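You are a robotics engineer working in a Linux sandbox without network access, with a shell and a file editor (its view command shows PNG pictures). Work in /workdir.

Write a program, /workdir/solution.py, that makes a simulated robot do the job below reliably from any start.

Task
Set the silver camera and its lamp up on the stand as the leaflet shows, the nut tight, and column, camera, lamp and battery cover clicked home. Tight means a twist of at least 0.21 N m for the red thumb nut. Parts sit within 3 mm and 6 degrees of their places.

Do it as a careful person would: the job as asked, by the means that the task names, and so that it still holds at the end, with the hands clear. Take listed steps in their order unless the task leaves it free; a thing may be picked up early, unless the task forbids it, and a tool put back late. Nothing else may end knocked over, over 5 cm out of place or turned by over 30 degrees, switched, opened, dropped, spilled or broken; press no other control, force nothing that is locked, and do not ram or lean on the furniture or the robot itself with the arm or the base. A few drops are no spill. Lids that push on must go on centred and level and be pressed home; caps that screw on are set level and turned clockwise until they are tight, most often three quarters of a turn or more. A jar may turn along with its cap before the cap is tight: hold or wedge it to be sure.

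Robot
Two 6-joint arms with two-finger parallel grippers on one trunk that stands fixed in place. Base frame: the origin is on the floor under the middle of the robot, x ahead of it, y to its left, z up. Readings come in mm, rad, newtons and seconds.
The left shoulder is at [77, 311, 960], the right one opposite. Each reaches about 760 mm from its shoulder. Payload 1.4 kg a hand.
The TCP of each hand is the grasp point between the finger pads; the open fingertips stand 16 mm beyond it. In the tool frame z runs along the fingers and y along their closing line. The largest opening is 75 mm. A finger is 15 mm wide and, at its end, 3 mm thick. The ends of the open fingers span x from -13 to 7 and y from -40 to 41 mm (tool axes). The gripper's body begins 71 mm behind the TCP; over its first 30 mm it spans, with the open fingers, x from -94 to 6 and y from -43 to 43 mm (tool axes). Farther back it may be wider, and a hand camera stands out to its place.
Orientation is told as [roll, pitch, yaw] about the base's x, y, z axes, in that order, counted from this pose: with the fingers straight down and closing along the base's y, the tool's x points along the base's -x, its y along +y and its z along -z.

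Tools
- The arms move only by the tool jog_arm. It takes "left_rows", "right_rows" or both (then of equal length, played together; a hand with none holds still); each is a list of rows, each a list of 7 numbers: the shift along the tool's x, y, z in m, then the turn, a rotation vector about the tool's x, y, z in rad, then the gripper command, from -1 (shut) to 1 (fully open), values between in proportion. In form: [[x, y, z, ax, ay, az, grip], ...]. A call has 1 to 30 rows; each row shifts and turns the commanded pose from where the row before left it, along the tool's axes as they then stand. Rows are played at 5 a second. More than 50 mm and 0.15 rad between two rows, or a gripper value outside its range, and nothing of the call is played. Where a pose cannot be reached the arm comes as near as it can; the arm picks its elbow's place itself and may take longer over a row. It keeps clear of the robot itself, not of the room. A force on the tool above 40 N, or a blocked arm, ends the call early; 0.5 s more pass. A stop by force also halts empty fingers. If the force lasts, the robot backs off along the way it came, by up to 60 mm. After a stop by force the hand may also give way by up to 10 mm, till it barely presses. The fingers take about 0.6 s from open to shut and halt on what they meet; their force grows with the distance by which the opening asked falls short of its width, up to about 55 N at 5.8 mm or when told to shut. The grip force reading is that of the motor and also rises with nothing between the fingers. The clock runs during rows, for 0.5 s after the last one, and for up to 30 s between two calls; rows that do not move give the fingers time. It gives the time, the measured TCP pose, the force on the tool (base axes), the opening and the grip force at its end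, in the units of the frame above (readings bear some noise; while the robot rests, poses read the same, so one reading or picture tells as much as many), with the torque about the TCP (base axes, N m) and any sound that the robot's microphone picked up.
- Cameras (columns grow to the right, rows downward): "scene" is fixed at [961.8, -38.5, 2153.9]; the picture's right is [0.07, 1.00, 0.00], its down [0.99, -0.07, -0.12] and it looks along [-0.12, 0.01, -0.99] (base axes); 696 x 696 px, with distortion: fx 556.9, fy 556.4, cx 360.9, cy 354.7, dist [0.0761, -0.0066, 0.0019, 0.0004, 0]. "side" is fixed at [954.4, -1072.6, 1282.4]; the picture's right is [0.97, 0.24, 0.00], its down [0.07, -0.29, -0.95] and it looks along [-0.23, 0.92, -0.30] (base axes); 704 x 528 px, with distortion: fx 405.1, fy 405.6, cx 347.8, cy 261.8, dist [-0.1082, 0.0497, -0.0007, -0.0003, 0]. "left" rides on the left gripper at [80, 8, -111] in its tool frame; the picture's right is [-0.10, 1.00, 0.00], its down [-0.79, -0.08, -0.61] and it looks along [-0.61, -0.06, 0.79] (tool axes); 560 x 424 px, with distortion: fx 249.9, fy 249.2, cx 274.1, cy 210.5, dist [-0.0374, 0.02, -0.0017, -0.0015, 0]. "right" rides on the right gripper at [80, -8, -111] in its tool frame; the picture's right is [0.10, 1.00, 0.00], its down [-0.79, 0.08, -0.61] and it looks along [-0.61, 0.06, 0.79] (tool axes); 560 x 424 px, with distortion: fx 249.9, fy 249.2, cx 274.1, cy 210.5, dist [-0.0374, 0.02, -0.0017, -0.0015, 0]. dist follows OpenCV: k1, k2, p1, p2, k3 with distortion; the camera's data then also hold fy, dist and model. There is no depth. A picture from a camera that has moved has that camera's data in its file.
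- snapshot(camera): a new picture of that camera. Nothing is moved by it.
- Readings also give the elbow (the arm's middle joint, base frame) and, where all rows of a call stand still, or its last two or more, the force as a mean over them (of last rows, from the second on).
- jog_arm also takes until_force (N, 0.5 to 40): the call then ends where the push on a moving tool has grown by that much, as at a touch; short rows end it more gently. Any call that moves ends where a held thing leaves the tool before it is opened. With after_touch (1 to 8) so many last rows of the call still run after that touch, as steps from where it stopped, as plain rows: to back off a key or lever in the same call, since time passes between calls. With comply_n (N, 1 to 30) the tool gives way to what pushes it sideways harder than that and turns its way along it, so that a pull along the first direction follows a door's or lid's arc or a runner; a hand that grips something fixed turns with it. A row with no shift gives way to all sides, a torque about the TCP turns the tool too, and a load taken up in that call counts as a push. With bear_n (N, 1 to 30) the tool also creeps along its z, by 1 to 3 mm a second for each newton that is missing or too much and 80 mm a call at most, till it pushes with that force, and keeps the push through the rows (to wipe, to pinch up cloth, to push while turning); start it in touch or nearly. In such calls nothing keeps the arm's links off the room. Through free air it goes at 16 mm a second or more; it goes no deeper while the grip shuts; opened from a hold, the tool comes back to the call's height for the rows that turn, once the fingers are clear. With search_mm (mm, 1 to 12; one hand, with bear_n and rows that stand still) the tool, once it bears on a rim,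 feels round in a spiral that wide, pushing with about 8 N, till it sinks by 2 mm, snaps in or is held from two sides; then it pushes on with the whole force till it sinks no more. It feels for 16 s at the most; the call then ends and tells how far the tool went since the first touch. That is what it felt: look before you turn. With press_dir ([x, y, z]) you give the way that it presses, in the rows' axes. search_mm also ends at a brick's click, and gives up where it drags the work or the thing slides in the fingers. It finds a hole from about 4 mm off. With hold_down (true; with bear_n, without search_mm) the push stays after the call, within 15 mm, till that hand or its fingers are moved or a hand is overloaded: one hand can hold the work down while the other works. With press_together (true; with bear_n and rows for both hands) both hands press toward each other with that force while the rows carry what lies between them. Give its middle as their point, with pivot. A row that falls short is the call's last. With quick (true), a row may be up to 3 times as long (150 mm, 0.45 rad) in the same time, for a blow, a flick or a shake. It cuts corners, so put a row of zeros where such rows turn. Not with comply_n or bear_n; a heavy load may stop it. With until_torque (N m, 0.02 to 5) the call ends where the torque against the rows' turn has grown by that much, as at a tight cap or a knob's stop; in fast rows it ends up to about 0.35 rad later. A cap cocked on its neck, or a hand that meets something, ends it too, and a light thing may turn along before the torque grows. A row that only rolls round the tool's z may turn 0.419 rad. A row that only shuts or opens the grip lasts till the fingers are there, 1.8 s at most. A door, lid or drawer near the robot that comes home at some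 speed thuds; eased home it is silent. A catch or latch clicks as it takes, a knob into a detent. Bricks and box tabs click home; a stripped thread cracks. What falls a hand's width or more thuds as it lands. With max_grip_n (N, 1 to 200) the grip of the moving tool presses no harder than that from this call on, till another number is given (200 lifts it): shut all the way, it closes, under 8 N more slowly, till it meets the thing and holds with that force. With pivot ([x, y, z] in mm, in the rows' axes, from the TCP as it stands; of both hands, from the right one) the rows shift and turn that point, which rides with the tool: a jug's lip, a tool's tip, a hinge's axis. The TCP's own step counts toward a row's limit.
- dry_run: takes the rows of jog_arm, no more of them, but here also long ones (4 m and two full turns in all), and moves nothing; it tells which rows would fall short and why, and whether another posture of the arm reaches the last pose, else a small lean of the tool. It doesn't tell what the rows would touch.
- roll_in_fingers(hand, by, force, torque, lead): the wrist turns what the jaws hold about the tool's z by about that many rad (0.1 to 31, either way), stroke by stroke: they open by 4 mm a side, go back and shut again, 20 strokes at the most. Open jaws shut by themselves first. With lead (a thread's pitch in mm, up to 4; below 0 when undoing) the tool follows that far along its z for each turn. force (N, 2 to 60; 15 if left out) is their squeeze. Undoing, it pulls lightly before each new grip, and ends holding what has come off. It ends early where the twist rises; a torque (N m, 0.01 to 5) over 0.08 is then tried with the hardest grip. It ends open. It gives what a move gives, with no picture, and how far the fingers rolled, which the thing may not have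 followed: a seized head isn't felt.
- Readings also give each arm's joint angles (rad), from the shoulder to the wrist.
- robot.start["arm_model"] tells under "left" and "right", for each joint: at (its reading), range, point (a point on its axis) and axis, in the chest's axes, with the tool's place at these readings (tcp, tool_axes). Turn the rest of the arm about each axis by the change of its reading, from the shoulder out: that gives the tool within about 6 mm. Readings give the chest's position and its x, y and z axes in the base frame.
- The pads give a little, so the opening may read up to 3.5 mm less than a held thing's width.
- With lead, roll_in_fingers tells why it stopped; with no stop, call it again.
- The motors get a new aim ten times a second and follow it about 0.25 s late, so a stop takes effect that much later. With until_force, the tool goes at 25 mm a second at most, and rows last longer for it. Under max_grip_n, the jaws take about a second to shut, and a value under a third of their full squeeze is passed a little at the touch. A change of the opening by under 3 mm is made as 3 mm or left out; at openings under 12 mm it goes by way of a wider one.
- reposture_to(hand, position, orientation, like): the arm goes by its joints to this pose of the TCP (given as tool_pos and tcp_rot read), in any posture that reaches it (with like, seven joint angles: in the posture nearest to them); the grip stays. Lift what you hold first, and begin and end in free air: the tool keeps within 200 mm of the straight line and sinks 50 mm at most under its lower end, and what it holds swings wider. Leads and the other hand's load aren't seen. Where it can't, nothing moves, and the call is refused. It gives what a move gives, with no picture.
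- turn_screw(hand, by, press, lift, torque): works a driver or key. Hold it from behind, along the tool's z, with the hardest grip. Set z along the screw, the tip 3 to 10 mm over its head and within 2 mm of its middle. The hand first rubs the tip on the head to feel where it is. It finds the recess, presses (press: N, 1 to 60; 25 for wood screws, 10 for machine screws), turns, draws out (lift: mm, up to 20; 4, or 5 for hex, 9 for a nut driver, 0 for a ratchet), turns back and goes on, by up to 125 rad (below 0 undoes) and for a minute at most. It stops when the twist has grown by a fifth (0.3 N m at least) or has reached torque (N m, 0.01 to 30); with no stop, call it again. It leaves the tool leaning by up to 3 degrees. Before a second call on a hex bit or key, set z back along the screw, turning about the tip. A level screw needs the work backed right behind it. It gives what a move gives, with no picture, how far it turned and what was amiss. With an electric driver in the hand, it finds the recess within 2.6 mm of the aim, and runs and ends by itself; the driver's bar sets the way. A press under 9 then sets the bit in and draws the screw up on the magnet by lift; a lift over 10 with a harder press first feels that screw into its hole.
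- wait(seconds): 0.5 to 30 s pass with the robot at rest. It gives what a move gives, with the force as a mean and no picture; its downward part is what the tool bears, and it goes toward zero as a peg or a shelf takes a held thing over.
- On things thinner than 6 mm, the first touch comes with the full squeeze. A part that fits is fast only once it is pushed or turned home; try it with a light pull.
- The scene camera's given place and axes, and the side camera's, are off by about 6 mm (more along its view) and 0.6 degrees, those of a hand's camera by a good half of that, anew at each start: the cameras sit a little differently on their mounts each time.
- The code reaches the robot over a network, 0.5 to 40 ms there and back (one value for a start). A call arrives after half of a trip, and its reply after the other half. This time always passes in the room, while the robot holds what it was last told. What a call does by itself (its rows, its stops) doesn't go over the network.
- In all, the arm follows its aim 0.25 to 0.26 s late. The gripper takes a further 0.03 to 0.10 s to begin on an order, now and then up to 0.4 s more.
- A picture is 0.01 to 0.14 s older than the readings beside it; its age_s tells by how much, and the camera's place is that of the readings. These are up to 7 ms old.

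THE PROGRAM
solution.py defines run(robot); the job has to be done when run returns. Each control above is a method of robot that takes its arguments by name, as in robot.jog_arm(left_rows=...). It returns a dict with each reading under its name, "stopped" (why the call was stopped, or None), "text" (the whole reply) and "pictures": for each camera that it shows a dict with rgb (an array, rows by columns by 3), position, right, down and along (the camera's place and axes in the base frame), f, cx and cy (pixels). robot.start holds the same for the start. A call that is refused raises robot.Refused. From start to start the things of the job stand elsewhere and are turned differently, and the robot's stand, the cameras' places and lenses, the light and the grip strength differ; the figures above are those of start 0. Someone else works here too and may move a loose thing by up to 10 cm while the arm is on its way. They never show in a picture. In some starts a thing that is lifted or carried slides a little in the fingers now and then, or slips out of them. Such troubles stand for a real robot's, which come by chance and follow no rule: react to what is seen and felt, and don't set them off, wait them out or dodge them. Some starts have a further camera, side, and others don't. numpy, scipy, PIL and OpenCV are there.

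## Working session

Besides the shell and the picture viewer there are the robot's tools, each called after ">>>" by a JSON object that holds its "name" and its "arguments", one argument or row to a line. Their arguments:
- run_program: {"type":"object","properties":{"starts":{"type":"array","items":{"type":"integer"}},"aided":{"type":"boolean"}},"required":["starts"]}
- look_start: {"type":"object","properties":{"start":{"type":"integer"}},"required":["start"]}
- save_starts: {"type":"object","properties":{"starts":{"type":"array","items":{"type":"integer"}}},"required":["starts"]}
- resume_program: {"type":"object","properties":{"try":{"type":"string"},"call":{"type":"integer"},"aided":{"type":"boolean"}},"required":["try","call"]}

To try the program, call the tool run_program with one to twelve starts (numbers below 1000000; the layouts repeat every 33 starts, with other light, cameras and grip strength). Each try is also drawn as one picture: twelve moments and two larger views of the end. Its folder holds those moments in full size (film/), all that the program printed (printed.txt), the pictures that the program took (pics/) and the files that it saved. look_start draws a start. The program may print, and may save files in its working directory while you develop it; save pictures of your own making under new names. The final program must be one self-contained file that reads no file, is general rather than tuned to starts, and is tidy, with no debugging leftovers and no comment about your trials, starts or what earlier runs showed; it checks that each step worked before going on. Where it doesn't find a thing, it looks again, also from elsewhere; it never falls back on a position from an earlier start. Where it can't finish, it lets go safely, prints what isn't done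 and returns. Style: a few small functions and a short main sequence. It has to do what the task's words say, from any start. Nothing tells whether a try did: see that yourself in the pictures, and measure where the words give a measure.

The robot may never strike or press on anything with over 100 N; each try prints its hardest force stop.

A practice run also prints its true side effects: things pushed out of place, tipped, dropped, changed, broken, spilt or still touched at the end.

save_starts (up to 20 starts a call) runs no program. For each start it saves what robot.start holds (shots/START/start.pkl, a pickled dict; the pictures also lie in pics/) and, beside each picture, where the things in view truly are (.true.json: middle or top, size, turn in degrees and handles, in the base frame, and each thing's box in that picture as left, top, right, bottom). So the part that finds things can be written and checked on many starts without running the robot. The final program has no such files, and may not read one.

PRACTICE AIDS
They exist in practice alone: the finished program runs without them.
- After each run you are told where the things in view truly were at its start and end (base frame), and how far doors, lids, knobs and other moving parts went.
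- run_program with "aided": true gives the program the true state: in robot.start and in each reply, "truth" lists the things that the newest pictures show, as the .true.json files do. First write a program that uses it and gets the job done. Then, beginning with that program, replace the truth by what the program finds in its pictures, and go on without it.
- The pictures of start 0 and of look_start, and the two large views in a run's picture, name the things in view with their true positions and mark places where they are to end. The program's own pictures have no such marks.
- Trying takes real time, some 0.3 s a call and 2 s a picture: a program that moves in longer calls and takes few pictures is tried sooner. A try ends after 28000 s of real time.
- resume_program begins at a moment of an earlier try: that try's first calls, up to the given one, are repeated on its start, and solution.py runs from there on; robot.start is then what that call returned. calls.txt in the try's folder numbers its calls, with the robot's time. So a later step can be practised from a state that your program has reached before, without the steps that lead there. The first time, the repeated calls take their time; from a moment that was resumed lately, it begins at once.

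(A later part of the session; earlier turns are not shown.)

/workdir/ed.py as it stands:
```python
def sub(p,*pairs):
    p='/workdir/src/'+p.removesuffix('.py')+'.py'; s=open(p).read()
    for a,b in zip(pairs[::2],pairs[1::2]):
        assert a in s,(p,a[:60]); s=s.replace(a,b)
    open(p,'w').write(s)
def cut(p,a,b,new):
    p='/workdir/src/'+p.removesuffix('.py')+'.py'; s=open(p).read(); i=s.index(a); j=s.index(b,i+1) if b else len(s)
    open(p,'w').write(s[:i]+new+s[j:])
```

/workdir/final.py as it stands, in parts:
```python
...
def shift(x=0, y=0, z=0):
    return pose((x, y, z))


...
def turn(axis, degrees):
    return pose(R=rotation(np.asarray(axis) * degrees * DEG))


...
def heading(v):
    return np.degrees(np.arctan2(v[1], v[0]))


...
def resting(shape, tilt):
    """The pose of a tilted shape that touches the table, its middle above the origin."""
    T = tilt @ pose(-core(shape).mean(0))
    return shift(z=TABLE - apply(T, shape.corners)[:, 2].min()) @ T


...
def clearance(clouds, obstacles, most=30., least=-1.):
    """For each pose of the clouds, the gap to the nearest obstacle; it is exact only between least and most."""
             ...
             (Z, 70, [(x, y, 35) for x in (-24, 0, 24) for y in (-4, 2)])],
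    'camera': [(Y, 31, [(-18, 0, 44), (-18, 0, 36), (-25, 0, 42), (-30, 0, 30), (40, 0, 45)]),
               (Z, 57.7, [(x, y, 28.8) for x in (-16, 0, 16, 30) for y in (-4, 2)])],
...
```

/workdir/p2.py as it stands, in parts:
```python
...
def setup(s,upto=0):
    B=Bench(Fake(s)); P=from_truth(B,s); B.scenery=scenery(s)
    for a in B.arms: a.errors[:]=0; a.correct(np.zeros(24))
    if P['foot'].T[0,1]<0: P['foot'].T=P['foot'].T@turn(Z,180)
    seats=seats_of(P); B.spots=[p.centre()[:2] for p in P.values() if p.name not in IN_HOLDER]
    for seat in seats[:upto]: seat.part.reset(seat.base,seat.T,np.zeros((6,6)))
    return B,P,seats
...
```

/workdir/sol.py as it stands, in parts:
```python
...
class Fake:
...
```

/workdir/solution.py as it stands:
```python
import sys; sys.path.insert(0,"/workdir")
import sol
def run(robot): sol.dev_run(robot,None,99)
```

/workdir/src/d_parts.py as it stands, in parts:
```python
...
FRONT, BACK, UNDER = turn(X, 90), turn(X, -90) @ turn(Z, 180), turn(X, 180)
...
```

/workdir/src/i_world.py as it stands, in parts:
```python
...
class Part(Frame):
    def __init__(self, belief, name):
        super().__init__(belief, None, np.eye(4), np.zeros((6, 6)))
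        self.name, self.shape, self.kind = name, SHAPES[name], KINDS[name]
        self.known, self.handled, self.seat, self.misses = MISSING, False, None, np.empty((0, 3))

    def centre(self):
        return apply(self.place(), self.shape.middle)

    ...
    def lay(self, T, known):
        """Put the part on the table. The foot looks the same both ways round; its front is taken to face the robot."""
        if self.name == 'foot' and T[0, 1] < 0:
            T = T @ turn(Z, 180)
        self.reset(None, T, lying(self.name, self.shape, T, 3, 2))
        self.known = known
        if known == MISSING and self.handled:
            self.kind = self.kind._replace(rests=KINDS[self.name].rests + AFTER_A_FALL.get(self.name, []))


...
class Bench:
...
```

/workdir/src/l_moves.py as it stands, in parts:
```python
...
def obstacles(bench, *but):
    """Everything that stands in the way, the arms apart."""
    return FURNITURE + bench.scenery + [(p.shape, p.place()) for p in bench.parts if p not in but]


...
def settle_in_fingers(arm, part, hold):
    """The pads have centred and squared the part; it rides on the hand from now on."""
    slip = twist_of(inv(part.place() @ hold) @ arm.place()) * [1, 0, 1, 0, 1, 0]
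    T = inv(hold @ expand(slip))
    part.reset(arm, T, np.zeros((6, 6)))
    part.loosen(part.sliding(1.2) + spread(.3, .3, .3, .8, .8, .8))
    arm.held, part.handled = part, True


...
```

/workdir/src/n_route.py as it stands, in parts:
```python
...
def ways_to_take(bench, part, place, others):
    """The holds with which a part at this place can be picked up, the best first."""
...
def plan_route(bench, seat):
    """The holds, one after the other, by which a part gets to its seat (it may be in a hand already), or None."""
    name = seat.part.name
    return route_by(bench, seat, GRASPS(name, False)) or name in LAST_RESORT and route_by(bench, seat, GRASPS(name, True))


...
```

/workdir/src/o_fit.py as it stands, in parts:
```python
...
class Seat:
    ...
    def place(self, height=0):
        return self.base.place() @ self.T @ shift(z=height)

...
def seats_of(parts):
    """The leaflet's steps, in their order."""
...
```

View /workdir/v/a.png

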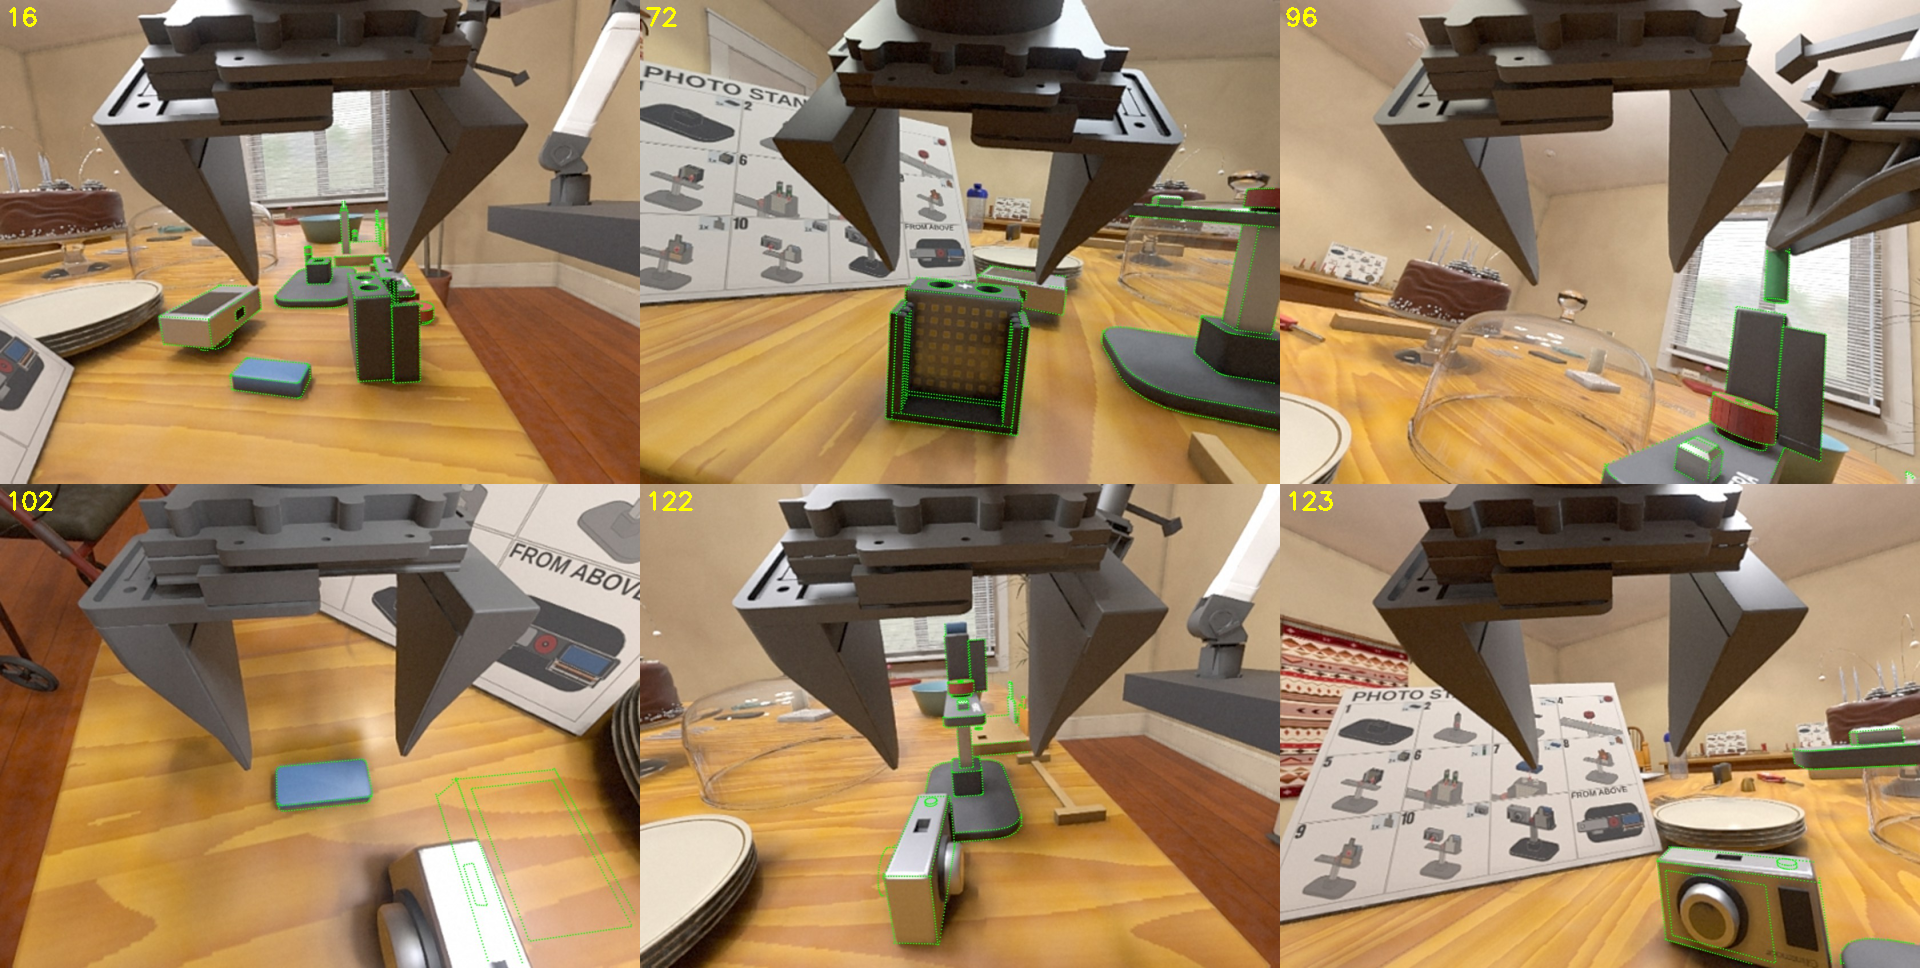

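```bash
cd /workdir && cat src/d_parts.py | sed -n '1,200p' | tail -75; cat p2.py; sed -n '80,140p' sol.py
```

```text
    s.prism(disc(13.8), 0, 34.7, top=.4)
    s.prism(disc(13.8), 34.7, 48.3, bottom=0)


def filter_shape(s, top=83):
    s.prism(rect(64, 3), 0, 63.4)
    s.prism(rect(21.1, 3), 63.4, top, bottom=0)


def diffuser_shape(s):
    filter_shape(s, 100)


def holder_shape(s):
    s.prism(rect(190, 140, 8), 0, 22, bevel=1.3, bottom=.5)
    for x in (0, 55):
        s.mark(disc(16.3, x, 45), 22)


def rings(*sizes):
    return np.concatenate([np.c_[disc(diameter), [z] * 20] for diameter, z in sizes])


def bowl_shape(s):
    s.solid(rings((184, 0), (220, 81)))
    s.mark(disc(216, n=40), 82, shade=0)


def plates_shape(s):
    s.solid(rings((200, 0), (200, 33)))
    s.mark(disc(198, n=40), 34, shade=1)


def dome_shape(s):
    s.solid(rings((300, 0), (300, 90), (260, 140), (160, 170), (40, 204)))
    s.mark(disc(292, n=60), 88, shade=0, weight=1)
    s.mark(disc(45), 184, shade=0, weight=4)
    s.glass = True


def leaflet_shape(s):
    s.prism(rect(420, 306, 0, 0, 153), -2, 0, shift(y=-96) @ turn(X, 60), bottom=0, sides=0)
    s.prism(rect(420, 193), 0, 2, bottom=0, sides=0)
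    s.solid(np.r_[box_corners(-130, 130, -85, 96, 0, 0), box_corners(-130, 130, 10, 15, 170, 170)])


def make(build):
    shape = Shape()
    build(shape)
    return shape.done()


SHAPES = {build.__name__[:-6]: make(build) for build in (
    foot_shape, column_shape, bracket_shape, nut_shape, lamp_shape, camera_shape, cover_shape, battery_shape,
    filter_shape, diffuser_shape, holder_shape, bowl_shape, plates_shape, dome_shape, leaflet_shape)}

# For each thing: its colour, the turn after which it looks the same, and how it may lie (tilt, height of its support).
UP = [(np.eye(4), 0)]
FACES = [(turn(X, 90), 0), (turn(X, -90), 0)]
SIDES = [(turn(Y, 90), 0), (turn(Y, -90), 0)]
LEANING = [(np.eye(4), 14), (turn(X, 30), 0), (turn(X, -30), 0), (turn(X, 15), 2), (turn(X, -15), 2)]
TIPPED = [(turn(Y, -15.5) @ turn(X, 90), 0)]
OVERTURNED = [(UNDER, 0)]
Kind = collections.namedtuple('Kind', 'name tone period rests')
KINDS = {kind[0]: Kind(*kind) for kind in (
    ('leaflet', 'grey', 360, UP), ('plates', 'grey', 0, UP), ('bowl', 'teal', 0, UP), ('dome', 'wood', 0, UP),
    ('foot', 'dark', 360, UP), ('holder', 'wood', 360, UP), ('bracket', 'grey', 360, UP + LEANING),
    ('lamp', 'dark', 360, UP + FACES), ('camera', 'grey', 360, UP + FACES + TIPPED), ('cover', 'blue', 360, UP + OVERTURNED + FACES[:1]),
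    ('nut', 'red', 360, UP), ('battery', 'green', 360, UP + FACES[:1]),
    ('column', 'any', 360, UP + FACES[:1] + SIDES[:1]), ('filter', 'amber', 360, FACES[:1]), ('diffuser', 'grey', 360, FACES[:1]))}
AFTER_A_FALL = dict(lamp=SIDES + OVERTURNED, camera=SIDES + OVERTURNED, nut=FACES[:1] + OVERTURNED,
                    bracket=FACES + OVERTURNED + [(turn(X, 150), 0), (turn(X, -150), 0)])
ROUND = {'nut': 18, 'battery': 18}
BYSTANDERS = ('leaflet', 'plates', 'bowl', 'dome')
IN_HOLDER = dict(column=shift(-60, 45, 6), filter=shift(-45, -36, 6), diffuser=shift(45, -33.5, 6))
from sol import *
import sol
sol.log=lambda *a:None
def scenery(s):
    f=f'ck/scenery{s}.pkl'
    if not os.path.exists(f):
        pic=Picture(Fake(s).start['pictures']['scene']); view=View(pic,pic.told,[]); out=[]
        for n in BYSTANDERS: out+=[(n,T) for q,T in find(view,KINDS[n],SHAPES[n],ROOM_AREA,[(SHAPES[m],T,1) for m,T in out])[:1] if q>.3]
        F=find(view,KINDS['foot'],SHAPES['foot'],WORK_AREA,[(SHAPES[m],T,1) for m,T in out])[0][1]; off=pose(truth_poses(s)['foot'][:3,3]-F[:3,3])
        pickle.dump([(n,off@T) for n,T in out],open(f,'wb'))
    return [(SHAPES[n],T) for n,T in pickle.load(open(f,'rb'))]
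def setup(s,upto=0):
    B=Bench(Fake(s)); P=from_truth(B,s); B.scenery=scenery(s)
    for a in B.arms: a.errors[:]=0; a.correct(np.zeros(24))
    if P['foot'].T[0,1]<0: P['foot'].T=P['foot'].T@turn(Z,180)
    seats=seats_of(P); B.spots=[p.centre()[:2] for p in P.values() if p.name not in IN_HOLDER]
    for seat in seats[:upto]: seat.part.reset(seat.base,seat.T,np.zeros((6,6)))
    return B,P,seats
if __name__=='__main__':
  only=os.environ.get('ONLY')
  for s in map(int,sys.argv[1:]):
    B,P,seats=setup(s); line='%2d %d,%4d'%(s,*P['foot'].T[:2,3]); t=time.time()
    for seat in seats:
        p=seat.part
        if not only or p.name in only:
          line+=' '+p.name[:3]+('_' if p.place()[2,2]<.5 else ':')
          r=plan_route(B,seat)
          if r: line+=''.join('%s%d'%(h.arm.side[0].upper(),h.width) for h in r)
          else:
            g=GRASPS(p.name,True); S=turns_of(p.name); T=(S[:,None]@g.T).reshape(-1,4,4); w=np.tile(g.width,len(S))
            line+='!!'+''.join((a.side[0]+'p')*int(np.isfinite(picking(a,p,p.place(),T,w,obstacles(B,p))).any())+(a.side[0]+'q')*int(np.isfinite(placing(B,a,seat,g.T,g.width)[0]).any()) for a in B.arms)
        p.reset(seat.base,seat.T,np.zeros((6,6)))
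        if p.name=='nut' and (not only or 'nut' in only):
            try: a,h=plan_strokes(B,p); line+='/%s%d'%(a.side[0],len(h))
            except Trouble: line+='/!!'
    print(line,'%.0fs'%(time.time()-t),flush=True)
    for o in (B,*B.arms): o.robot=None
    name=os.getcwd().split('/')[-1][:3]+'_'+label
    pickle.dump((B,extra,_CALLS[0],_N[0]),open(f'/workdir/ck/{name}.pkl','wb')); log('CHECKPOINT',name,'call',_CALLS[0])
    for o in (B,*B.arms): o.robot=r
def load(robot,name):
    B,extra,_CALLS[0],_N[0]=pickle.load(open(f'/workdir/ck/{name}.pkl','rb'))
    for o in (B,*B.arms): o.robot=robot
    for p in B.kit.values(): p.shape=SHAPES[p.name]; p.kind=getattr(p,'kind',KINDS[p.name]); p.handled=getattr(p,'handled',False)
    for s in extra[0]: s.guided=s.part.name!='cover'
    return (B,*extra)
def dev_run(robot,resume=None,last=99):
    robot=Spy(robot)
    if resume: B,seats,k0=load(robot,resume)
    else:
        B=Bench(robot); seats=seats_of(B.kit); k0=-1; find_scenery(B); survey(B); report(B)
    steps=[(install,seat) for seat in seats]; steps.insert(3,(fasten,seats[2]))
    for k in range(k0,min(len(steps),last+1)):
        if k>k0 or not resume: save(B,'%d_%d'%(start_no(),k),seats,k)
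        log('==== STEP',k,'call',_CALLS[0],time.strftime('%X'),'MB',resource.getrusage(0).ru_maxrss//1024)
        if not persist(B,*(steps[k] if k>=0 else (make_room,seats))): print('GAVE UP at step',k); break
    with contextlib.suppress(Trouble): hands_off(B)
    log('END call',_CALLS[0],time.strftime('%X'))
VERBOSE=False
def tell(B,seat,label):
    B.robot.snapshot(camera='scene'); t={NAMES.get(x['name']):x for x in (B.robot.truth or [])}
    if seat.part.name in t and seat.base.name in t:
        a,b=t[seat.part.name],t[seat.base.name]; d=turn(Z,-b['yaw'])[:3,:3]@(np.array(a['centre'])-b['centre'])+seat.base.shape.middle-apply(seat.T,seat.part.shape.middle)
        log('  TRUTH',label,inv(seat.T)[:3,:3]@d,'yaw',a['yaw']-b['yaw'],'tilt',a['tilt'],'| believed',sc(inv(seat.place())@seat.part.place()))
if os.path.exists('/workdir/TELL'):
    _sd,_lu=slide_down,line_up
    def slide_down(arm,seat,h):
        r=_sd(arm,seat,h); tell(_B[0],seat,'slid'); return r
    def line_up(B,arm,seat,h,look):
        _B[:]=[B]; r=_lu(B,arm,seat,h,look)
        if look: tell(B,seat,'lined')
        return r
    _B=[]
```

```bash
cd /workdir && cat > p3.py <<'E'
# Monte Carlo: part displaced by up to 100 mm, in any of its rests; is there a route?
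from p2 import *
name=sys.argv[1]; N=int(sys.argv[2]); seed=int(sys.argv[3]); fall=len(sys.argv)>4
rng=np.random.default_rng(seed); res=collections.defaultdict(list)
rests=list(enumerate(KINDS[name].rests+AFTER_A_FALL.get(name,[])))
rests=[r for r in rests if (r[0]>=len(KINDS[name].rests))==fall and not r[1][1]]
t=time.time()
for n in range(N):
    s=int(rng.integers(33)); k=[x.part.name for x in seats_of(Bench(Fake(0)).kit)].index(name) if n==0 else k
    B,P,seats=setup(s,k); p=seats[k].part; i,(tilt,h)=rests[n%len(rests)]
    for _ in range(200):
        a=rng.uniform(0,6.28); d=rng.uniform(0,100); c=p.centre()[:2]+d*np.r_[np.cos(a),np.sin(a)]
        T=shift(*c)@turn(Z,rng.uniform(0,360))@resting(p.shape,tilt)
        if clearance([(PART_CLOUDS[name],T[None])],obstacles(B,p)[1:])[0]>10 and c[0]>P['foot'].T[0,3]-200: break
    else: continue
    p.lay(T,SURE); r=plan_route(B,seats[k]); out=str(len(r)) if r else '!'
    if not r:
        w=len(ways_to_take(B,p,p.place(),obstacles(B,p)))
        out='w' if w else '!'
        print(name,'layout',s,'rest',i,'at',c.round(),'yaw %d'%heading(T[:3,0]),'ways',w,'foot',P['foot'].T[:2,3].round(),flush=True)
    res[i].append(out)
print(name,{i:''.join(v) for i,v in res.items()},'%.0fs'%(time.time()-t))
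E
(timeout 560 python p3.py camera 40 1 > o1 2>&1 &) ; timeout 560 python p3.py camera 30 2 fall > o2 2>&1; sleep 20; cat o1 o2
```

```text
camera layout 4 rest 1 at [646. 196.] yaw 98 ways 0 foot [555.  42.]
camera layout 5 rest 2 at [653. 204.] yaw -68 ways 0 foot [588.  41.]
camera layout 29 rest 6 at [624. 215.] yaw -157 ways 0 foot [542. -29.]
camera layout 14 rest 6 at [504. 227.] yaw -146 ways 0 foot [528.  28.]
camera layout 29 rest 4 at [662. 117.] yaw -38 ways 0 foot [542. -29.]
camera layout 19 rest 6 at [556. 258.] yaw 175 ways 0 foot [505.  39.]
camera layout 20 rest 6 at [637. 102.] yaw 158 ways 0 foot [541. -84.]
camera {4: '132!123212', 5: '3231333323', 6: '!2!22!33!2'} 86s
```

```bash
cd /workdir && sleep 30; cat o1; cat > t20.py <<'E'
from p2 import *
sol.log=log
B,P,seats=setup(20,9); p=P['camera']; seat=seats[9]
for nm,T in (('up',shift(572,60,760)@turn(Z,90)),('up-',shift(572,60,760)@turn(Z,-90)),('over',shift(572,60)@turn(Z,90)@resting(p.shape,UNDER)),('over-',shift(572,60)@turn(Z,-90)@resting(p.shape,UNDER))):
    p.lay(T,SURE); w=ways_to_take(B,p,p.place(),obstacles(B,p)); print(nm,len(w),collections.Counter((h.arm.side,h.width,tuple((h.T@inv(FINGERTIP))[:3,3].round())) for h in w)); plan_route(B,seat)
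E
python t20.py 2>&1 | sed 's/np.float64//g'; sed -n 25,58p src/d_parts.py
```

```text
camera layout 4 rest 1 at [646. 196.] yaw 98 ways 0 foot [555.  42.]
camera layout 5 rest 2 at [653. 204.] yaw -68 ways 0 foot [588.  41.]
camera layout 11 rest 0 at [609. 120.] yaw 76 ways 0 foot [ 533. -102.]
up 8 Counter({('left', (31.0), ((40.0), (0.0), (45.0))): 8})
ROUTE camera 3.58 left 31.0 [40.0 0.0 45.0] [-0.8 0.0 -0.6] right 57.7 [0.0 -4.0 28.8] [-0.4 -0.9 0.0] left 31.0 [-30.0 0.0 30.0] [1.0 0.0 -0.3]
up- 5 Counter({('left', (31.0), ((-18.0), (0.0), (44.0))): 3, ('left', (31.0), ((-25.0), (0.0), (42.0))): 2})
ROUTE camera 1.07 left 31.0 [-18.0 0.0 44.0] [0.7 0.0 -0.7]
over 1 Counter({('left', (31.0), ((40.0), (0.0), (45.0))): 1})
ROUTE camera 3.88 left 31.0 [40.0 0.0 45.0] [-0.6 0.0 0.8] right 57.7 [0.0 -4.0 28.8] [-0.0 -1.0 0.0] left 31.0 [-30.0 0.0 30.0] [1.0 0.0 -0.3]
over- 0 Counter()
ROUTE camera 0.00
ROUTE camera 0.00


def nut_shape(s):
    s.prism(disc(29.8), 3.8, 16.8)
    s.prism(disc(23), 0, 3.8, top=0)
    s.mark(disc(7.5), 16.8)


def lamp_shape(s):
    s.prism(rect(69.8, 29, 0, 0, .4), 0, 70, bevel=3.9)
    for side in (-1, 1):
        s.mark(disc(16.6, 15 * side), 70)
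        s.prism(rect(3.5, 20.5, 0, 34.7 * side, -22.9), 0, 62)
        for y, thick in ((-24, 4), (-31.5, 3)):
            s.prism(rect(5, thick, 0, 30.5 * side, y), 4.3, 60.5, top=0, bottom=0, sides=.3)
    s.prism(rect(66, 19, 0, 0, -23.6), 0, 4.3, sides=0, top=.3)
    s.mark(rect(16.8, 10.9), 0, UNDER)


def camera_shape(s):
    s.prism(rect(96.5, 31.4), 0, 57.7, bevel=5.8)
    s.mark(rect(62.4, 44, 0, -10.1, 28.8), 15.3, BACK)
    s.prism(disc(43.9, 11.7, 27.3), 15.7, 19.8, FRONT)
    s.prism(disc(32.7, 11.7, 27.3), 19.8, 28.7, FRONT)
    s.mark(rect(17.2, 10.8), 0, UNDER)
    s.mark(rect(15.7, 32.4, 0, -35.7, 23.3), 16.2, FRONT)
    s.prism(disc(10.2, -33), 57.7, 60, top=.5, bottom=.5)


def cover_shape(s):
    s.prism(rect(58.3, 26.2, 3.5), 0, 13.6, bevel=2.5)
    s.mark(rect(53, 21.4), 0, UNDER, weight=1, lean=3)
```

```bash
cd /workdir && cat o1 | tail -2; python - <<'E'
from ed import *
sub('k_grasp',"(Y, 31, [(-18, 0, 44), (-18, 0, 36), (-25, 0, 42), (-30, 0, 30), (40, 0, 45)]),","(Y, 31, [(-18, 0, 44), (-18, 0, 36), (-25, 0, 42), (-30, 0, 30), (40, 0, 45), (-18, 0, 17), (-27, 0, 15), (40, 0, 11)]),")
sub('i_world',"""        if known == MISSING and self.handled:
            self.kind = self.kind._replace(rests=KINDS[self.name].rests + AFTER_A_FALL.get(self.name, []))
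""","""        if known == SURE:
            self.kind = self.kind._replace(rests=KINDS[self.name].rests + AFTER_A_FALL.get(self.name, []))
""","self.known, self.handled, self.seat, self.misses = MISSING, False, None,","self.known, self.seat, self.misses = MISSING, None,",
'''"""Put the part on the table. The foot looks the same both ways round; its front is taken to face the robot."""''',
'''"""Put the part on the table; once found, it may be knocked over. The foot's front is taken to be the side that faces the robot."""''')
sub('l_moves',"    arm.held, part.handled = part, True","    arm.held = part")
E
grep -n handled src/*.py; (timeout 570 sh -c "python p3.py camera 32 1; python p3.py camera 30 2 fall; python p3.py nut 20 1" > o1 2>&1 &) ; timeout 570 sh -c "python p3.py lamp 30 2; python p3.py cover 30 2;  python p3.py battery 20 2;  python p3.py bracket 20 2" > o2 2>&1; cat o1 o2
```

```text
camera layout 11 rest 0 at [609. 120.] yaw 76 ways 0 foot [ 533. -102.]
camera {0: '12232113!3', 1: '223!332322', 2: '31332!3112', 3: '2222232232'} 148s
camera layout 4 rest 1 at [646. 196.] yaw 98 ways 0 foot [555.  42.]
camera layout 5 rest 2 at [653. 204.] yaw -68 ways 0 foot [588.  41.]
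camera {0: '12232113', 1: '223!3323', 2: '31332!31', 3: '22222322'} 154s
lamp layout 29 rest 2 at [403. 229.] yaw -157 ways 6 foot [542. -29.]
lamp layout 13 rest 2 at [275. 273.] yaw 37 ways 0 foot [439. 112.]
lamp layout 2 rest 2 at [468. 139.] yaw -125 ways 6 foot [ 582. -101.]
lamp layout 5 rest 2 at [524. 173.] yaw -33 ways 3 foot [588.  41.]
lamp layout 2 rest 0 at [485. 196.] yaw 85 ways 209 foot [ 582. -101.]
lamp layout 2 rest 2 at [484. 173.] yaw -39 ways 3 foot [ 582. -101.]
lamp {0: '311111313w', 1: '2222222222', 2: 'w!11121www'} 88s
cover {0: '2311212111', 1: '2222222222', 2: '1111211221'} 58s
battery layout 8 rest 1 at [568. -79.] yaw 155 ways 0 foot [511.  58.]
battery layout 1 rest 1 at [ 562. -125.] yaw 20 ways 0 foot [527.  48.]
battery layout 32 rest 1 at [605. -80.] yaw 75 ways 0 foot [506. -58.]
battery layout 14 rest 1 at [ 641. -256.] yaw 21 ways 0 foot [528.  28.]
battery {0: '1111111111', 1: '!2211!!!21'} 73s
bracket layout 8 rest 2 at [347.  41.] yaw -132 ways 0 foot [511.  58.]
bracket layout 30 rest 3 at [350.  45.] yaw -39 ways 0 foot [522.  14.]
bracket layout 14 rest 2 at [330.  48.] yaw -49 ways 0 foot [528.  28.]
bracket layout 13 rest 3 at [312.  80.] yaw -110 ways 0 foot [439. 112.]
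bracket layout 11 rest 2 at [351.  -8.] yaw -136 ways 0 foot [ 533. -102.]
bracket layout 20 rest 3 at [429. -99.] yaw 106 ways 0 foot [541. -84.]
bracket layout 32 rest 2 at [397. -41.] yaw 75 ways 0 foot [506. -58.]
bracket layout 12 rest 3 at [342. 128.] yaw -70 ways 0 foot [513.  71.]
bracket layout 27 rest 2 at [364.  -3.] yaw -162 ways 0 foot [534. -15.]
bracket layout 18 rest 3 at [381.  63.] yaw -33 ways 0 foot [540.  31.]
bracket layout 6 rest 2 at [214. 101.] yaw 31 ways 0 foot [403.  43.]
bracket layout 15 rest 3 at [219. -31.] yaw 86 ways 0 foot [418. -65.]
bracket layout 5 rest 2 at [438.  52.] yaw 70 ways 0 foot [588.  41.]
bracket {0: '1121121', 2: '!!!!!!!', 3: '!!!!!!'} 23s
```

```bash
cd /workdir && L=runs/066_start118/log.txt; awk '/STEP 4/{p=1} /STEP 5/{exit} p' $L | grep "ROUTE\|TROUBLE\|gripped\|SLID\|at grip\|fit lamp" | head -16 | cut -c1-150; awk '/STEP 7/{p=1} /STEP 8/{exit} p' $L | grep -v "fit \|group\|pic \|^STOP" | head -44 | sed 's/^ *//; s/-0\.0/0/g; s/hand out of reach, approached as far as the arm can/OOR/' | cut -c1-260
```

```text
ROUTE lamp 2.78 left 69.5 [0.0 1.0 40.0] [0.0 -1.0 0.1] right 29.0 [-6.0 0.4 57.0] [-0.5 0.0 -0.9]
   at grip 24 [-1.3 -0.2 0.6 -0.1 0.2 0.0] [-2.2 1.6 -1.7]
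   gripped lamp 69.7 49.5 [-1.8 0.5 0.3]
   fit lamp True q 0.61 n 261 s 1.0 [0.1 0.6 1.1 1.3 0.0 -0.0]
   fit lamp True q 0.56 n 266 s 1.1 [0.1 -0.5 0.1 -1.8 -0.1 0.1]
   fit lamp True q 0.66 n 258 s 0.8 [-0.4 0.5 0.5 0.2 0.1 0.0]
   fit lamp True q 0.64 n 275 s 1.1 [-0.2 -0.8 0.4 -0.0 0.1 -0.0]
   at grip 28 [0.7 -0.5 -0.2 -0.1 0.1 0.5] [1.0 0.4 -0.6]
   gripped lamp 29.9 50.5 [-0.3 -0.8 -0.2]
   fit lamp True q 0.53 n 227 s 1.2 [-3.2 0.5 -0.5 0.2 2.6 0.9]
TROUBLE the lamp is held awkwardly call 540
   fit lamp True q 0.50 n 230 s 0.4 [0.145 0.079 -0.086 -0.019 -0.158 0.188]
ROUTE lamp 4.08 right 29.0 [-6.3 0.1 57.8] [-0.5 0.0 -0.9] left 69.5 [0.0 1.0 20.0] [0.0 0.0 1.0] right 69.5 [0.0 6.0 62.0] [0.0 0.9 -0.5]
   fit lamp True q 0.53 n 227 s 0.5 [-0.3 0.1 0.3 0.1 0.3 -0.2]
   fit lamp True q 0.49 n 366 s 2.2 [2.3 -0.3 -0.0 0.1 -1.0 -0.2]
   fit lamp True q 0.47 n 402 s 1.6 [0.8 0.5 0.1 0.1 -0.4 0.0]
==== STEP 7 call 713 04:09:42 MB 588
ROUTE cover 1.12 right 58.0 [0.0 4.0 12.8] [0.0 0.7 -0.7]
go left 21 [58]
go right 21 [20, 13, 17]
[718] jog_arm ["right OOR: row 29 (row 29: the arm would meet the robot's body; short by 8.0 mm and 0.017 rad)"]
settled 2 [1.5 -1.2 1.1 -1.3 0.2 -0.7]
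DOUBT cover
[724] jog_arm ["right OOR: row 1 (row 1: the arm would meet the robot's body; short by 9.0 mm and 0.017 rad)"]
TROUBLE the cover has moved call 724
go right 21 [81, 6]
found cover 0.68 [361.0 183.3 760.0]
go left 22 [42]
go left 21 [41]
judge cover 2 best 1 116/0.78 114/0.77 102/0.60 [360.1 184.2 760.0]
ROUTE cover 1.96 left 58.0 [0.0 0.0 12.8] [0.0 -0.7 -0.7]
go left 21 [54, 13]
[737] jog_arm ["left OOR: row 28 (row 28: the arm would meet the robot's body; short by 13.0 mm and 0.105 rad)"]
[739] jog_arm ["left OOR: row 1 (row 1: the arm would meet the robot's body; short by 12.0 mm and 0.052 rad)"]
[740] jog_arm ["left OOR: row 1 (row 1: the arm would meet the robot's body; short by 21.0 mm and 0.087 rad)"]
[741] jog_arm ["left OOR: row 1 (row 1: the arm would meet the robot's body; short by 20.0 mm and 0.105 rad)"]
settled 2 [12.8 14.1 15.7 -5.2 -3.4 -11.4] q [61.4 3.1 266.3 -14.5 199.1 45.8] lead [0.0 3.0 0.0 0.0 0.0 0.0] [2.6 -1.9 -0.9 0.0 0.1 -0.1]
[743] jog_arm ["left OOR: row 1 (row 1: the arm would meet the robot's body; short by 19.0 mm and 0.087 rad)"]
[746] jog_arm ["left OOR: row 1 (row 1: the arm would meet the robot's body; short by 4.0 mm and 0.017 rad)"]
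settled 4 [1.6 -1.6 -0.7 -0.1 -1.5 1.2]
settled 5 [1.0 1.9 -0.2 0.1 1.7 -0.2]
at grip 18 [-1.0 -1.9 0.1 -0.1 -1.7 0.2] [-0.3 2.5 1.3]
gripped cover 57.2 48.2 [-1.3 2.3 0.9]
go left 21 [29, 61]
watch 131 seen 0.92 across 0.89 [-122.9 -190.6 -15.7]
go right 22 [44]
SLID cover 4 0.15 -> 0.55 [-2.4 -8.0 -1.6 -3.2 0.1 -0.8]
settled 0 [0.4 0.3 -0.2 0.2 -0.3 -0.2]
lined 28 [-0.4 -0.3 28.2 -0.2 0.3 0.2] [0.9 0.8 1.0]
settled 4 [-0.1 -1.0 1.4 -0.3 0.4 0.2]
lined 19.60810735888026 [0.1 1.0 18.2 0.3 -0.4 -0.2] [1.0 0.9 1.1]
settled 2 [0.6 -0.4 -0.7 0.0 -0.4 -0.2]
settled 0 [0.3 -0.6 0.1 -0.4 -0.1 -0.1]
lined 11.0 [-0.3 0.6 10.9 0.4 0.1 0.1] [0.3 0.4 0.2]
settled 2 [0.0 -0.5 -0.5 -0.5 -0.3 -0.4]
lower [-0.3 0 3.3 0.4 0.0 0.2] [4.5 -4.5 1.4]
lower [0.5 0.8 1.9 0.5 -0.2 0.2] [4.3 -5.5 1.8]
lower [-0.1 0.7 0.9 0.3 0 0.1] [4.9 -5.3 1.7]
lower [-0.4 0.4 1.0 -0.1 0.2 0] [4.8 -4.9 2.1]
slide [-0.4 0.4 1.0 -0.1 0.2 0] [4.8 -4.9 2.1]
```

>>> {"name": "run_program", "arguments": {
  "starts": [119,123,124,125,126,127]
}}

```text
start 119: the program ran to its end; ended at 1904 s after 1082 calls; force stops 0; side effects: none; picture: runs/067_start119/film.png
truly, at the start (base frame, mm): photo stand foot middle [541.0, -84.0, 782.0], turned -90.0 degrees; camera bracket middle [429.0, -98.0, 782.0], turned -85.0 degrees; green battery middle [504.0, -441.0, 785.0], turned 43.0 degrees; green battery middle [584.0, -198.0, 785.0], turned 98.0 degrees; amber filter middle [432.0, -274.0, 807.0], turned -86.0 degrees; white diffuser middle [441.0, -364.0, 816.0], turned -86.0 degrees; square column middle [512.0, -254.0, 831.0], turned -86.0 degrees; red thumb nut middle [405.0, 36.0, 768.0], turned 7.0 degrees; silver camera middle [624.0, 85.0, 782.0], turned 84.0 degrees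; black photo lamp middle [451.0, 116.0, 795.0], turned -81.0 degrees; blue battery cover middle [550.0, 73.0, 766.0], turned -114.0 degrees; photo stand leaflet middle [655.0, 378.0, 893.0], turned -48.0 degrees; camera parts holder middle [471.0, -317.0, 771.0], turned -86.0 degrees; blue washing bowl middle [590.0, -580.0, 801.0], turned 0.0 degrees
truly, at the end (base frame, mm): photo stand foot middle [540.0, -84.0, 782.0], turned -90.0 degrees; camera bracket middle [540.0, -84.0, 891.0], turned -88.0 degrees; green battery middle [543.0, -130.0, 944.0], turned 59.0 degrees; green battery middle [544.0, -159.0, 944.0], turned 53.0 degrees; amber filter middle [523.0, -145.0, 938.0], turned -88.0 degrees; white diffuser middle [515.0, -146.0, 946.0], turned -88.0 degrees; square column middle [540.0, -84.0, 837.0], turned -89.0 degrees; red thumb nut middle [540.0, -84.0, 900.0], turned -108.0 degrees; silver camera middle [531.0, -17.0, 921.0], turned -88.0 degrees; black photo lamp middle [534.0, -144.0, 926.0], turned -88.0 degrees; blue battery cover middle [543.0, -144.0, 968.0], turned -89.0 degrees; camera parts holder middle [471.0, -317.0, 771.0], turned -86.0 degrees; bracket rest middle [430.0, -98.0, 767.0], turned -85.0 degrees; photo stand leaflet middle [655.0, 378.0, 893.0], turned -48.0 degrees

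start 123: the program ran to its end; ended at 1649 s after 944 calls; force stops 0; side effects: none; picture: runs/067_start123/film.png
truly, at the start (base frame, mm): photo stand foot middle [492.0, -65.0, 782.0], turned -87.0 degrees; camera bracket middle [339.0, -8.0, 768.0], turned -95.0 degrees; green battery middle [362.0, -338.0, 785.0], turned 162.0 degrees; green battery middle [592.0, -212.0, 785.0], turned 169.0 degrees; amber filter middle [425.0, -259.0, 807.0], turned -91.0 degrees; white diffuser middle [427.0, -349.0, 816.0], turned -91.0 degrees; square column middle [507.0, -245.0, 831.0], turned -91.0 degrees; red thumb nut middle [585.0, -161.0, 768.0], turned -2.0 degrees; silver camera middle [538.0, 103.0, 782.0], turned -14.0 degrees; black photo lamp middle [380.0, 183.0, 795.0], turned -94.0 degrees; blue battery cover middle [362.0, 270.0, 766.0], turned -111.0 degrees; bracket rest middle [374.0, -47.0, 767.0], turned -100.0 degrees; camera parts holder middle [461.0, -304.0, 771.0], turned -91.0 degrees; blue washing bowl middle [540.0, -530.0, 801.0], turned 0.0 degrees
truly, at the end (base frame, mm): photo stand foot middle [492.0, -65.0, 782.0], turned -87.0 degrees; camera bracket middle [492.0, -65.0, 891.0], turned -85.0 degrees; green battery middle [498.0, -140.0, 944.0], turned -84.0 degrees; green battery middle [496.0, -110.0, 944.0], turned -177.0 degrees; amber filter middle [477.0, -127.0, 938.0], turned -86.0 degrees; white diffuser middle [469.0, -127.0, 946.0], turned -86.0 degrees; square column middle [492.0, -65.0, 837.0], turned -87.0 degrees; red thumb nut middle [492.0, -65.0, 900.0], turned -117.0 degrees; silver camera middle [479.0, 2.0, 921.0], turned -85.0 degrees; black photo lamp middle [488.0,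 -126.0, 926.0], turned -86.0 degrees; blue battery cover middle [497.0, -125.0, 968.0], turned 94.0 degrees; camera parts holder middle [461.0, -304.0, 771.0], turned -91.0 degrees; photo stand leaflet middle [605.0, 428.0, 893.0], turned -48.0 degrees; blue washing bowl middle [540.0, -530.0, 801.0], turned 0.0 degrees; bracket rest middle [375.0, -47.0, 767.0], turned -101.0 degrees

start 124: the program ran to its end; ended at 1916 s after 1120 calls; force stops 0; side effects: none; picture: runs/067_start124/film.png
truly, at the start (base frame, mm): photo stand foot middle [509.0, 48.0, 782.0], turned -80.0 degrees; camera bracket middle [364.0, 98.0, 782.0], turned -90.0 degrees; green battery middle [358.0, -226.0, 785.0], turned -69.0 degrees; green battery middle [551.0, -75.0, 785.0], turned -122.0 degrees; amber filter middle [420.0, -162.0, 807.0], turned -87.0 degrees; white diffuser middle [428.0, -252.0, 816.0], turned -87.0 degrees; square column middle [501.0, -143.0, 831.0], turned -87.0 degrees; red thumb nut middle [374.0, 238.0, 768.0], turned -38.0 degrees; silver camera middle [575.0, 233.0, 782.0], turned -89.0 degrees; black photo lamp middle [481.0, 205.0, 784.0], turned 10.0 degrees; blue battery cover middle [353.0, 383.0, 766.0], turned 74.0 degrees; bracket rest middle [364.0, 98.0, 767.0], turned -90.0 degrees; blue washing bowl middle [540.0, -430.0, 801.0], turned 0.0 degrees; camera parts holder middle [459.0, -205.0, 771.0], turned -87.0 degrees; photo stand leaflet middle [605.0, 528.0, 893.0], turned -48.0 degrees
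truly, at the end (base frame, mm): photo stand foot middle [509.0, 48.0, 782.0], turned -80.0 degrees; camera bracket middle [509.0, 48.0, 891.0], turned -80.0 degrees; green battery middle [522.0, -25.0, 944.0], turned -12.0 degrees; green battery middle [517.0, 4.0, 944.0], turned 156.0 degrees; amber filter middle [500.0, -14.0, 938.0], turned -80.0 degrees; white diffuser middle [491.0, -15.0, 946.0], turned -80.0 degrees; square column middle [509.0, 48.0, 837.0], turned -80.0 degrees; red thumb nut middle [509.0, 48.0, 900.0], turned -139.0 degrees; silver camera middle [490.0, 115.0, 921.0], turned -83.0 degrees; black photo lamp middle [510.0, -12.0, 926.0], turned -80.0 degrees; blue battery cover middle [519.0, -11.0, 968.0], turned 99.0 degrees; camera parts holder middle [459.0, -205.0, 771.0], turned -87.0 degrees; blue washing bowl middle [540.0, -430.0, 801.0], turned 0.0 degrees; bracket rest middle [364.0, 98.0, 767.0], turned -90.0 degrees; photo stand leaflet middle [605.0, 528.0, 893.0], turned -48.0 degrees
Trouble: the camera cannot be brought to its place as it lay.
Trouble: the camera does not go in.
Trouble: the camera has slid in the fingers.

start 125: the program ran to its end; ended at 1696 s after 1001 calls; force stops 0; side effects: none; picture: runs/067_start125/film.png
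truly, at the start (base frame, mm): photo stand foot middle [517.0, -10.0, 782.0], turned -100.0 degrees; camera bracket middle [402.0, -19.0, 782.0], turned -88.0 degrees; green battery middle [348.0, -301.0, 785.0], turned 122.0 degrees; green battery middle [584.0, -293.0, 785.0], turned 122.0 degrees; amber filter middle [393.0, -195.0, 807.0], turned -91.0 degrees; white diffuser middle [395.0, -285.0, 816.0], turned -91.0 degrees; square column middle [474.0, -180.0, 831.0], turned -91.0 degrees; red thumb nut middle [350.0, 317.0, 768.0], turned -133.0 degrees; silver camera middle [556.0, 170.0, 782.0], turned 89.0 degrees; black photo lamp middle [459.0, 157.0, 784.0], turned 121.0 degrees; blue battery cover middle [366.0, 174.0, 766.0], turned -75.0 degrees; blue washing bowl middle [540.0, -480.0, 801.0], turned 0.0 degrees; photo stand leaflet middle [605.0, 478.0, 893.0], turned -48.0 degrees; camera parts holder middle [429.0, -240.0, 771.0], turned -91.0 degrees
truly, at the end (base frame, mm): photo stand foot middle [517.0, -10.0, 782.0], turned -100.0 degrees; camera bracket middle [517.0, -10.0, 891.0], turned -101.0 degrees; green battery middle [507.0, -55.0, 944.0], turned -180.0 degrees; green battery middle [502.0, -84.0, 944.0], turned 158.0 degrees; amber filter middle [485.0, -65.0, 938.0], turned -101.0 degrees; white diffuser middle [477.0, -64.0, 946.0], turned -102.0 degrees; square column middle [517.0, -10.0, 837.0], turned -100.0 degrees; red thumb nut middle [517.0, -10.0, 900.0], turned 141.0 degrees; silver camera middle [523.0, 58.0, 921.0], turned -101.0 degrees; black photo lamp middle [496.0, -67.0, 926.0], turned -101.0 degrees; blue battery cover middle [505.0, -69.0, 968.0], turned -101.0 degrees; camera parts holder middle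 [429.0, -240.0, 771.0], turned -90.0 degrees; blue washing bowl middle [540.0, -480.0, 801.0], turned 0.0 degrees; photo stand leaflet middle [605.0, 478.0, 893.0], turned -48.0 degrees

start 126: the program ran to its end; ended at 1736 s after 1051 calls; force stops 0; side effects: none; picture: runs/067_start126/film.png
truly, at the start (base frame, mm): photo stand foot middle [534.0, -15.0, 782.0], turned -81.0 degrees; camera bracket middle [368.0, 16.0, 782.0], turned -93.0 degrees; green battery middle [515.0, -343.0, 785.0], turned -153.0 degrees; green battery middle [592.0, -289.0, 785.0], turned -6.0 degrees; amber filter middle [405.0, -180.0, 807.0], turned -90.0 degrees; white diffuser middle [408.0, -270.0, 816.0], turned -90.0 degrees; square column middle [486.0, -165.0, 831.0], turned -90.0 degrees; red thumb nut middle [358.0, 192.0, 768.0], turned -137.0 degrees; silver camera middle [532.0, 168.0, 782.0], turned 1.0 degrees; black photo lamp middle [435.0, 233.0, 795.0], turned -101.0 degrees; blue battery cover middle [354.0, 363.0, 766.0], turned 96.0 degrees; blue washing bowl middle [540.0, -480.0, 801.0], turned 0.0 degrees; photo stand leaflet middle [605.0, 478.0, 893.0], turned -48.0 degrees; camera parts holder middle [441.0, -225.0, 771.0], turned -90.0 degrees
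truly, at the end (base frame, mm): photo stand foot middle [534.0, -15.0, 782.0], turned -81.0 degrees; camera bracket middle [534.0, -15.0, 891.0], turned -81.0 degrees; green battery middle [547.0, -88.0, 944.0], turned -56.0 degrees; green battery middle [541.0, -59.0, 944.0], turned 52.0 degrees; amber filter middle [524.0, -77.0, 938.0], turned -81.0 degrees; white diffuser middle [516.0, -78.0, 946.0], turned -81.0 degrees; square column middle [534.0, -15.0, 837.0], turned -82.0 degrees; red thumb nut middle [534.0, -15.0, 900.0], turned 124.0 degrees; silver camera middle [516.0, 51.0, 921.0], turned -82.0 degrees; black photo lamp middle [535.0, -75.0, 926.0], turned -81.0 degrees; blue battery cover middle [544.0, -74.0, 968.0], turned 99.0 degrees; camera parts holder middle [441.0, -225.0, 771.0], turned -90.0 degrees; blue washing bowl middle [540.0, -480.0, 801.0], turned 0.0 degrees; photo stand leaflet middle [605.0, 478.0, 893.0], turned -48.0 degrees; bracket rest middle [368.0, 16.0, 767.0], turned -93.0 degrees

start 127: the program ran to its end; ended at 1672 s after 931 calls; force stops 0; side effects: none; picture: runs/067_start127/film.png
truly, at the start (base frame, mm): photo stand foot middle [480.0, -97.0, 782.0], turned -90.0 degrees; camera bracket middle [365.0, -55.0, 780.0], turned 82.0 degrees; green battery middle [527.0, -232.0, 785.0], turned 5.0 degrees; green battery middle [398.0, -204.0, 785.0], turned -98.0 degrees; amber filter middle [361.0, -299.0, 807.0], turned -89.0 degrees; white diffuser middle [366.0, -389.0, 816.0], turned -89.0 degrees; square column middle [442.0, -282.0, 831.0], turned -89.0 degrees; red thumb nut middle [283.0, -81.0, 768.0], turned 162.0 degrees; silver camera middle [527.0, 87.0, 782.0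], turned 87.0 degrees; black photo lamp middle [396.0, 123.0, 795.0], turned -92.0 degrees; blue battery cover middle [317.0, 89.0, 766.0], turned 166.0 degrees; camera parts holder middle [398.0, -343.0, 771.0], turned -89.0 degrees; bracket rest middle [346.0, -101.0, 767.0], turned -88.0 degrees; photo stand leaflet middle [555.0, 378.0, 893.0], turned -48.0 degrees; blue washing bowl middle [490.0, -580.0, 801.0], turned 0.0 degrees; glass cake dome middle [720.0, -230.0, 862.0], turned 0.0 degrees
truly, at the end (base frame, mm): photo stand foot middle [480.0, -97.0, 782.0], turned -91.0 degrees; camera bracket middle [480.0, -97.0, 891.0], turned -89.0 degrees; green battery middle [480.0, -142.0, 944.0], turned -124.0 degrees; green battery middle [481.0, -172.0, 944.0], turned -45.0 degrees; amber filter middle [461.0, -158.0, 938.0], turned -90.0 degrees; white diffuser middle [452.0, -157.0, 946.0], turned -90.0 degrees; square column middle [480.0, -97.0, 837.0], turned 90.0 degrees; red thumb nut middle [480.0, -97.0, 900.0], turned 65.0 degrees; silver camera middle [471.0, -29.0, 921.0], turned -91.0 degrees; black photo lamp middle [472.0, -157.0, 926.0], turned -90.0 degrees; blue battery cover middle [481.0, -157.0, 968.0], turned 90.0 degrees; camera parts holder middle [398.0, -343.0, 771.0], turned -89.0 degrees; photo stand leaflet middle [555.0, 378.0, 893.0], turned -48.0 degrees; bracket rest middle [346.0, -101.0, 767.0], turned -88.0 degrees; blue washing bowl middle [490.0, -580.0, 801.0], turned 0.0 degrees
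Trouble: the lamp is not seen where it was.
```

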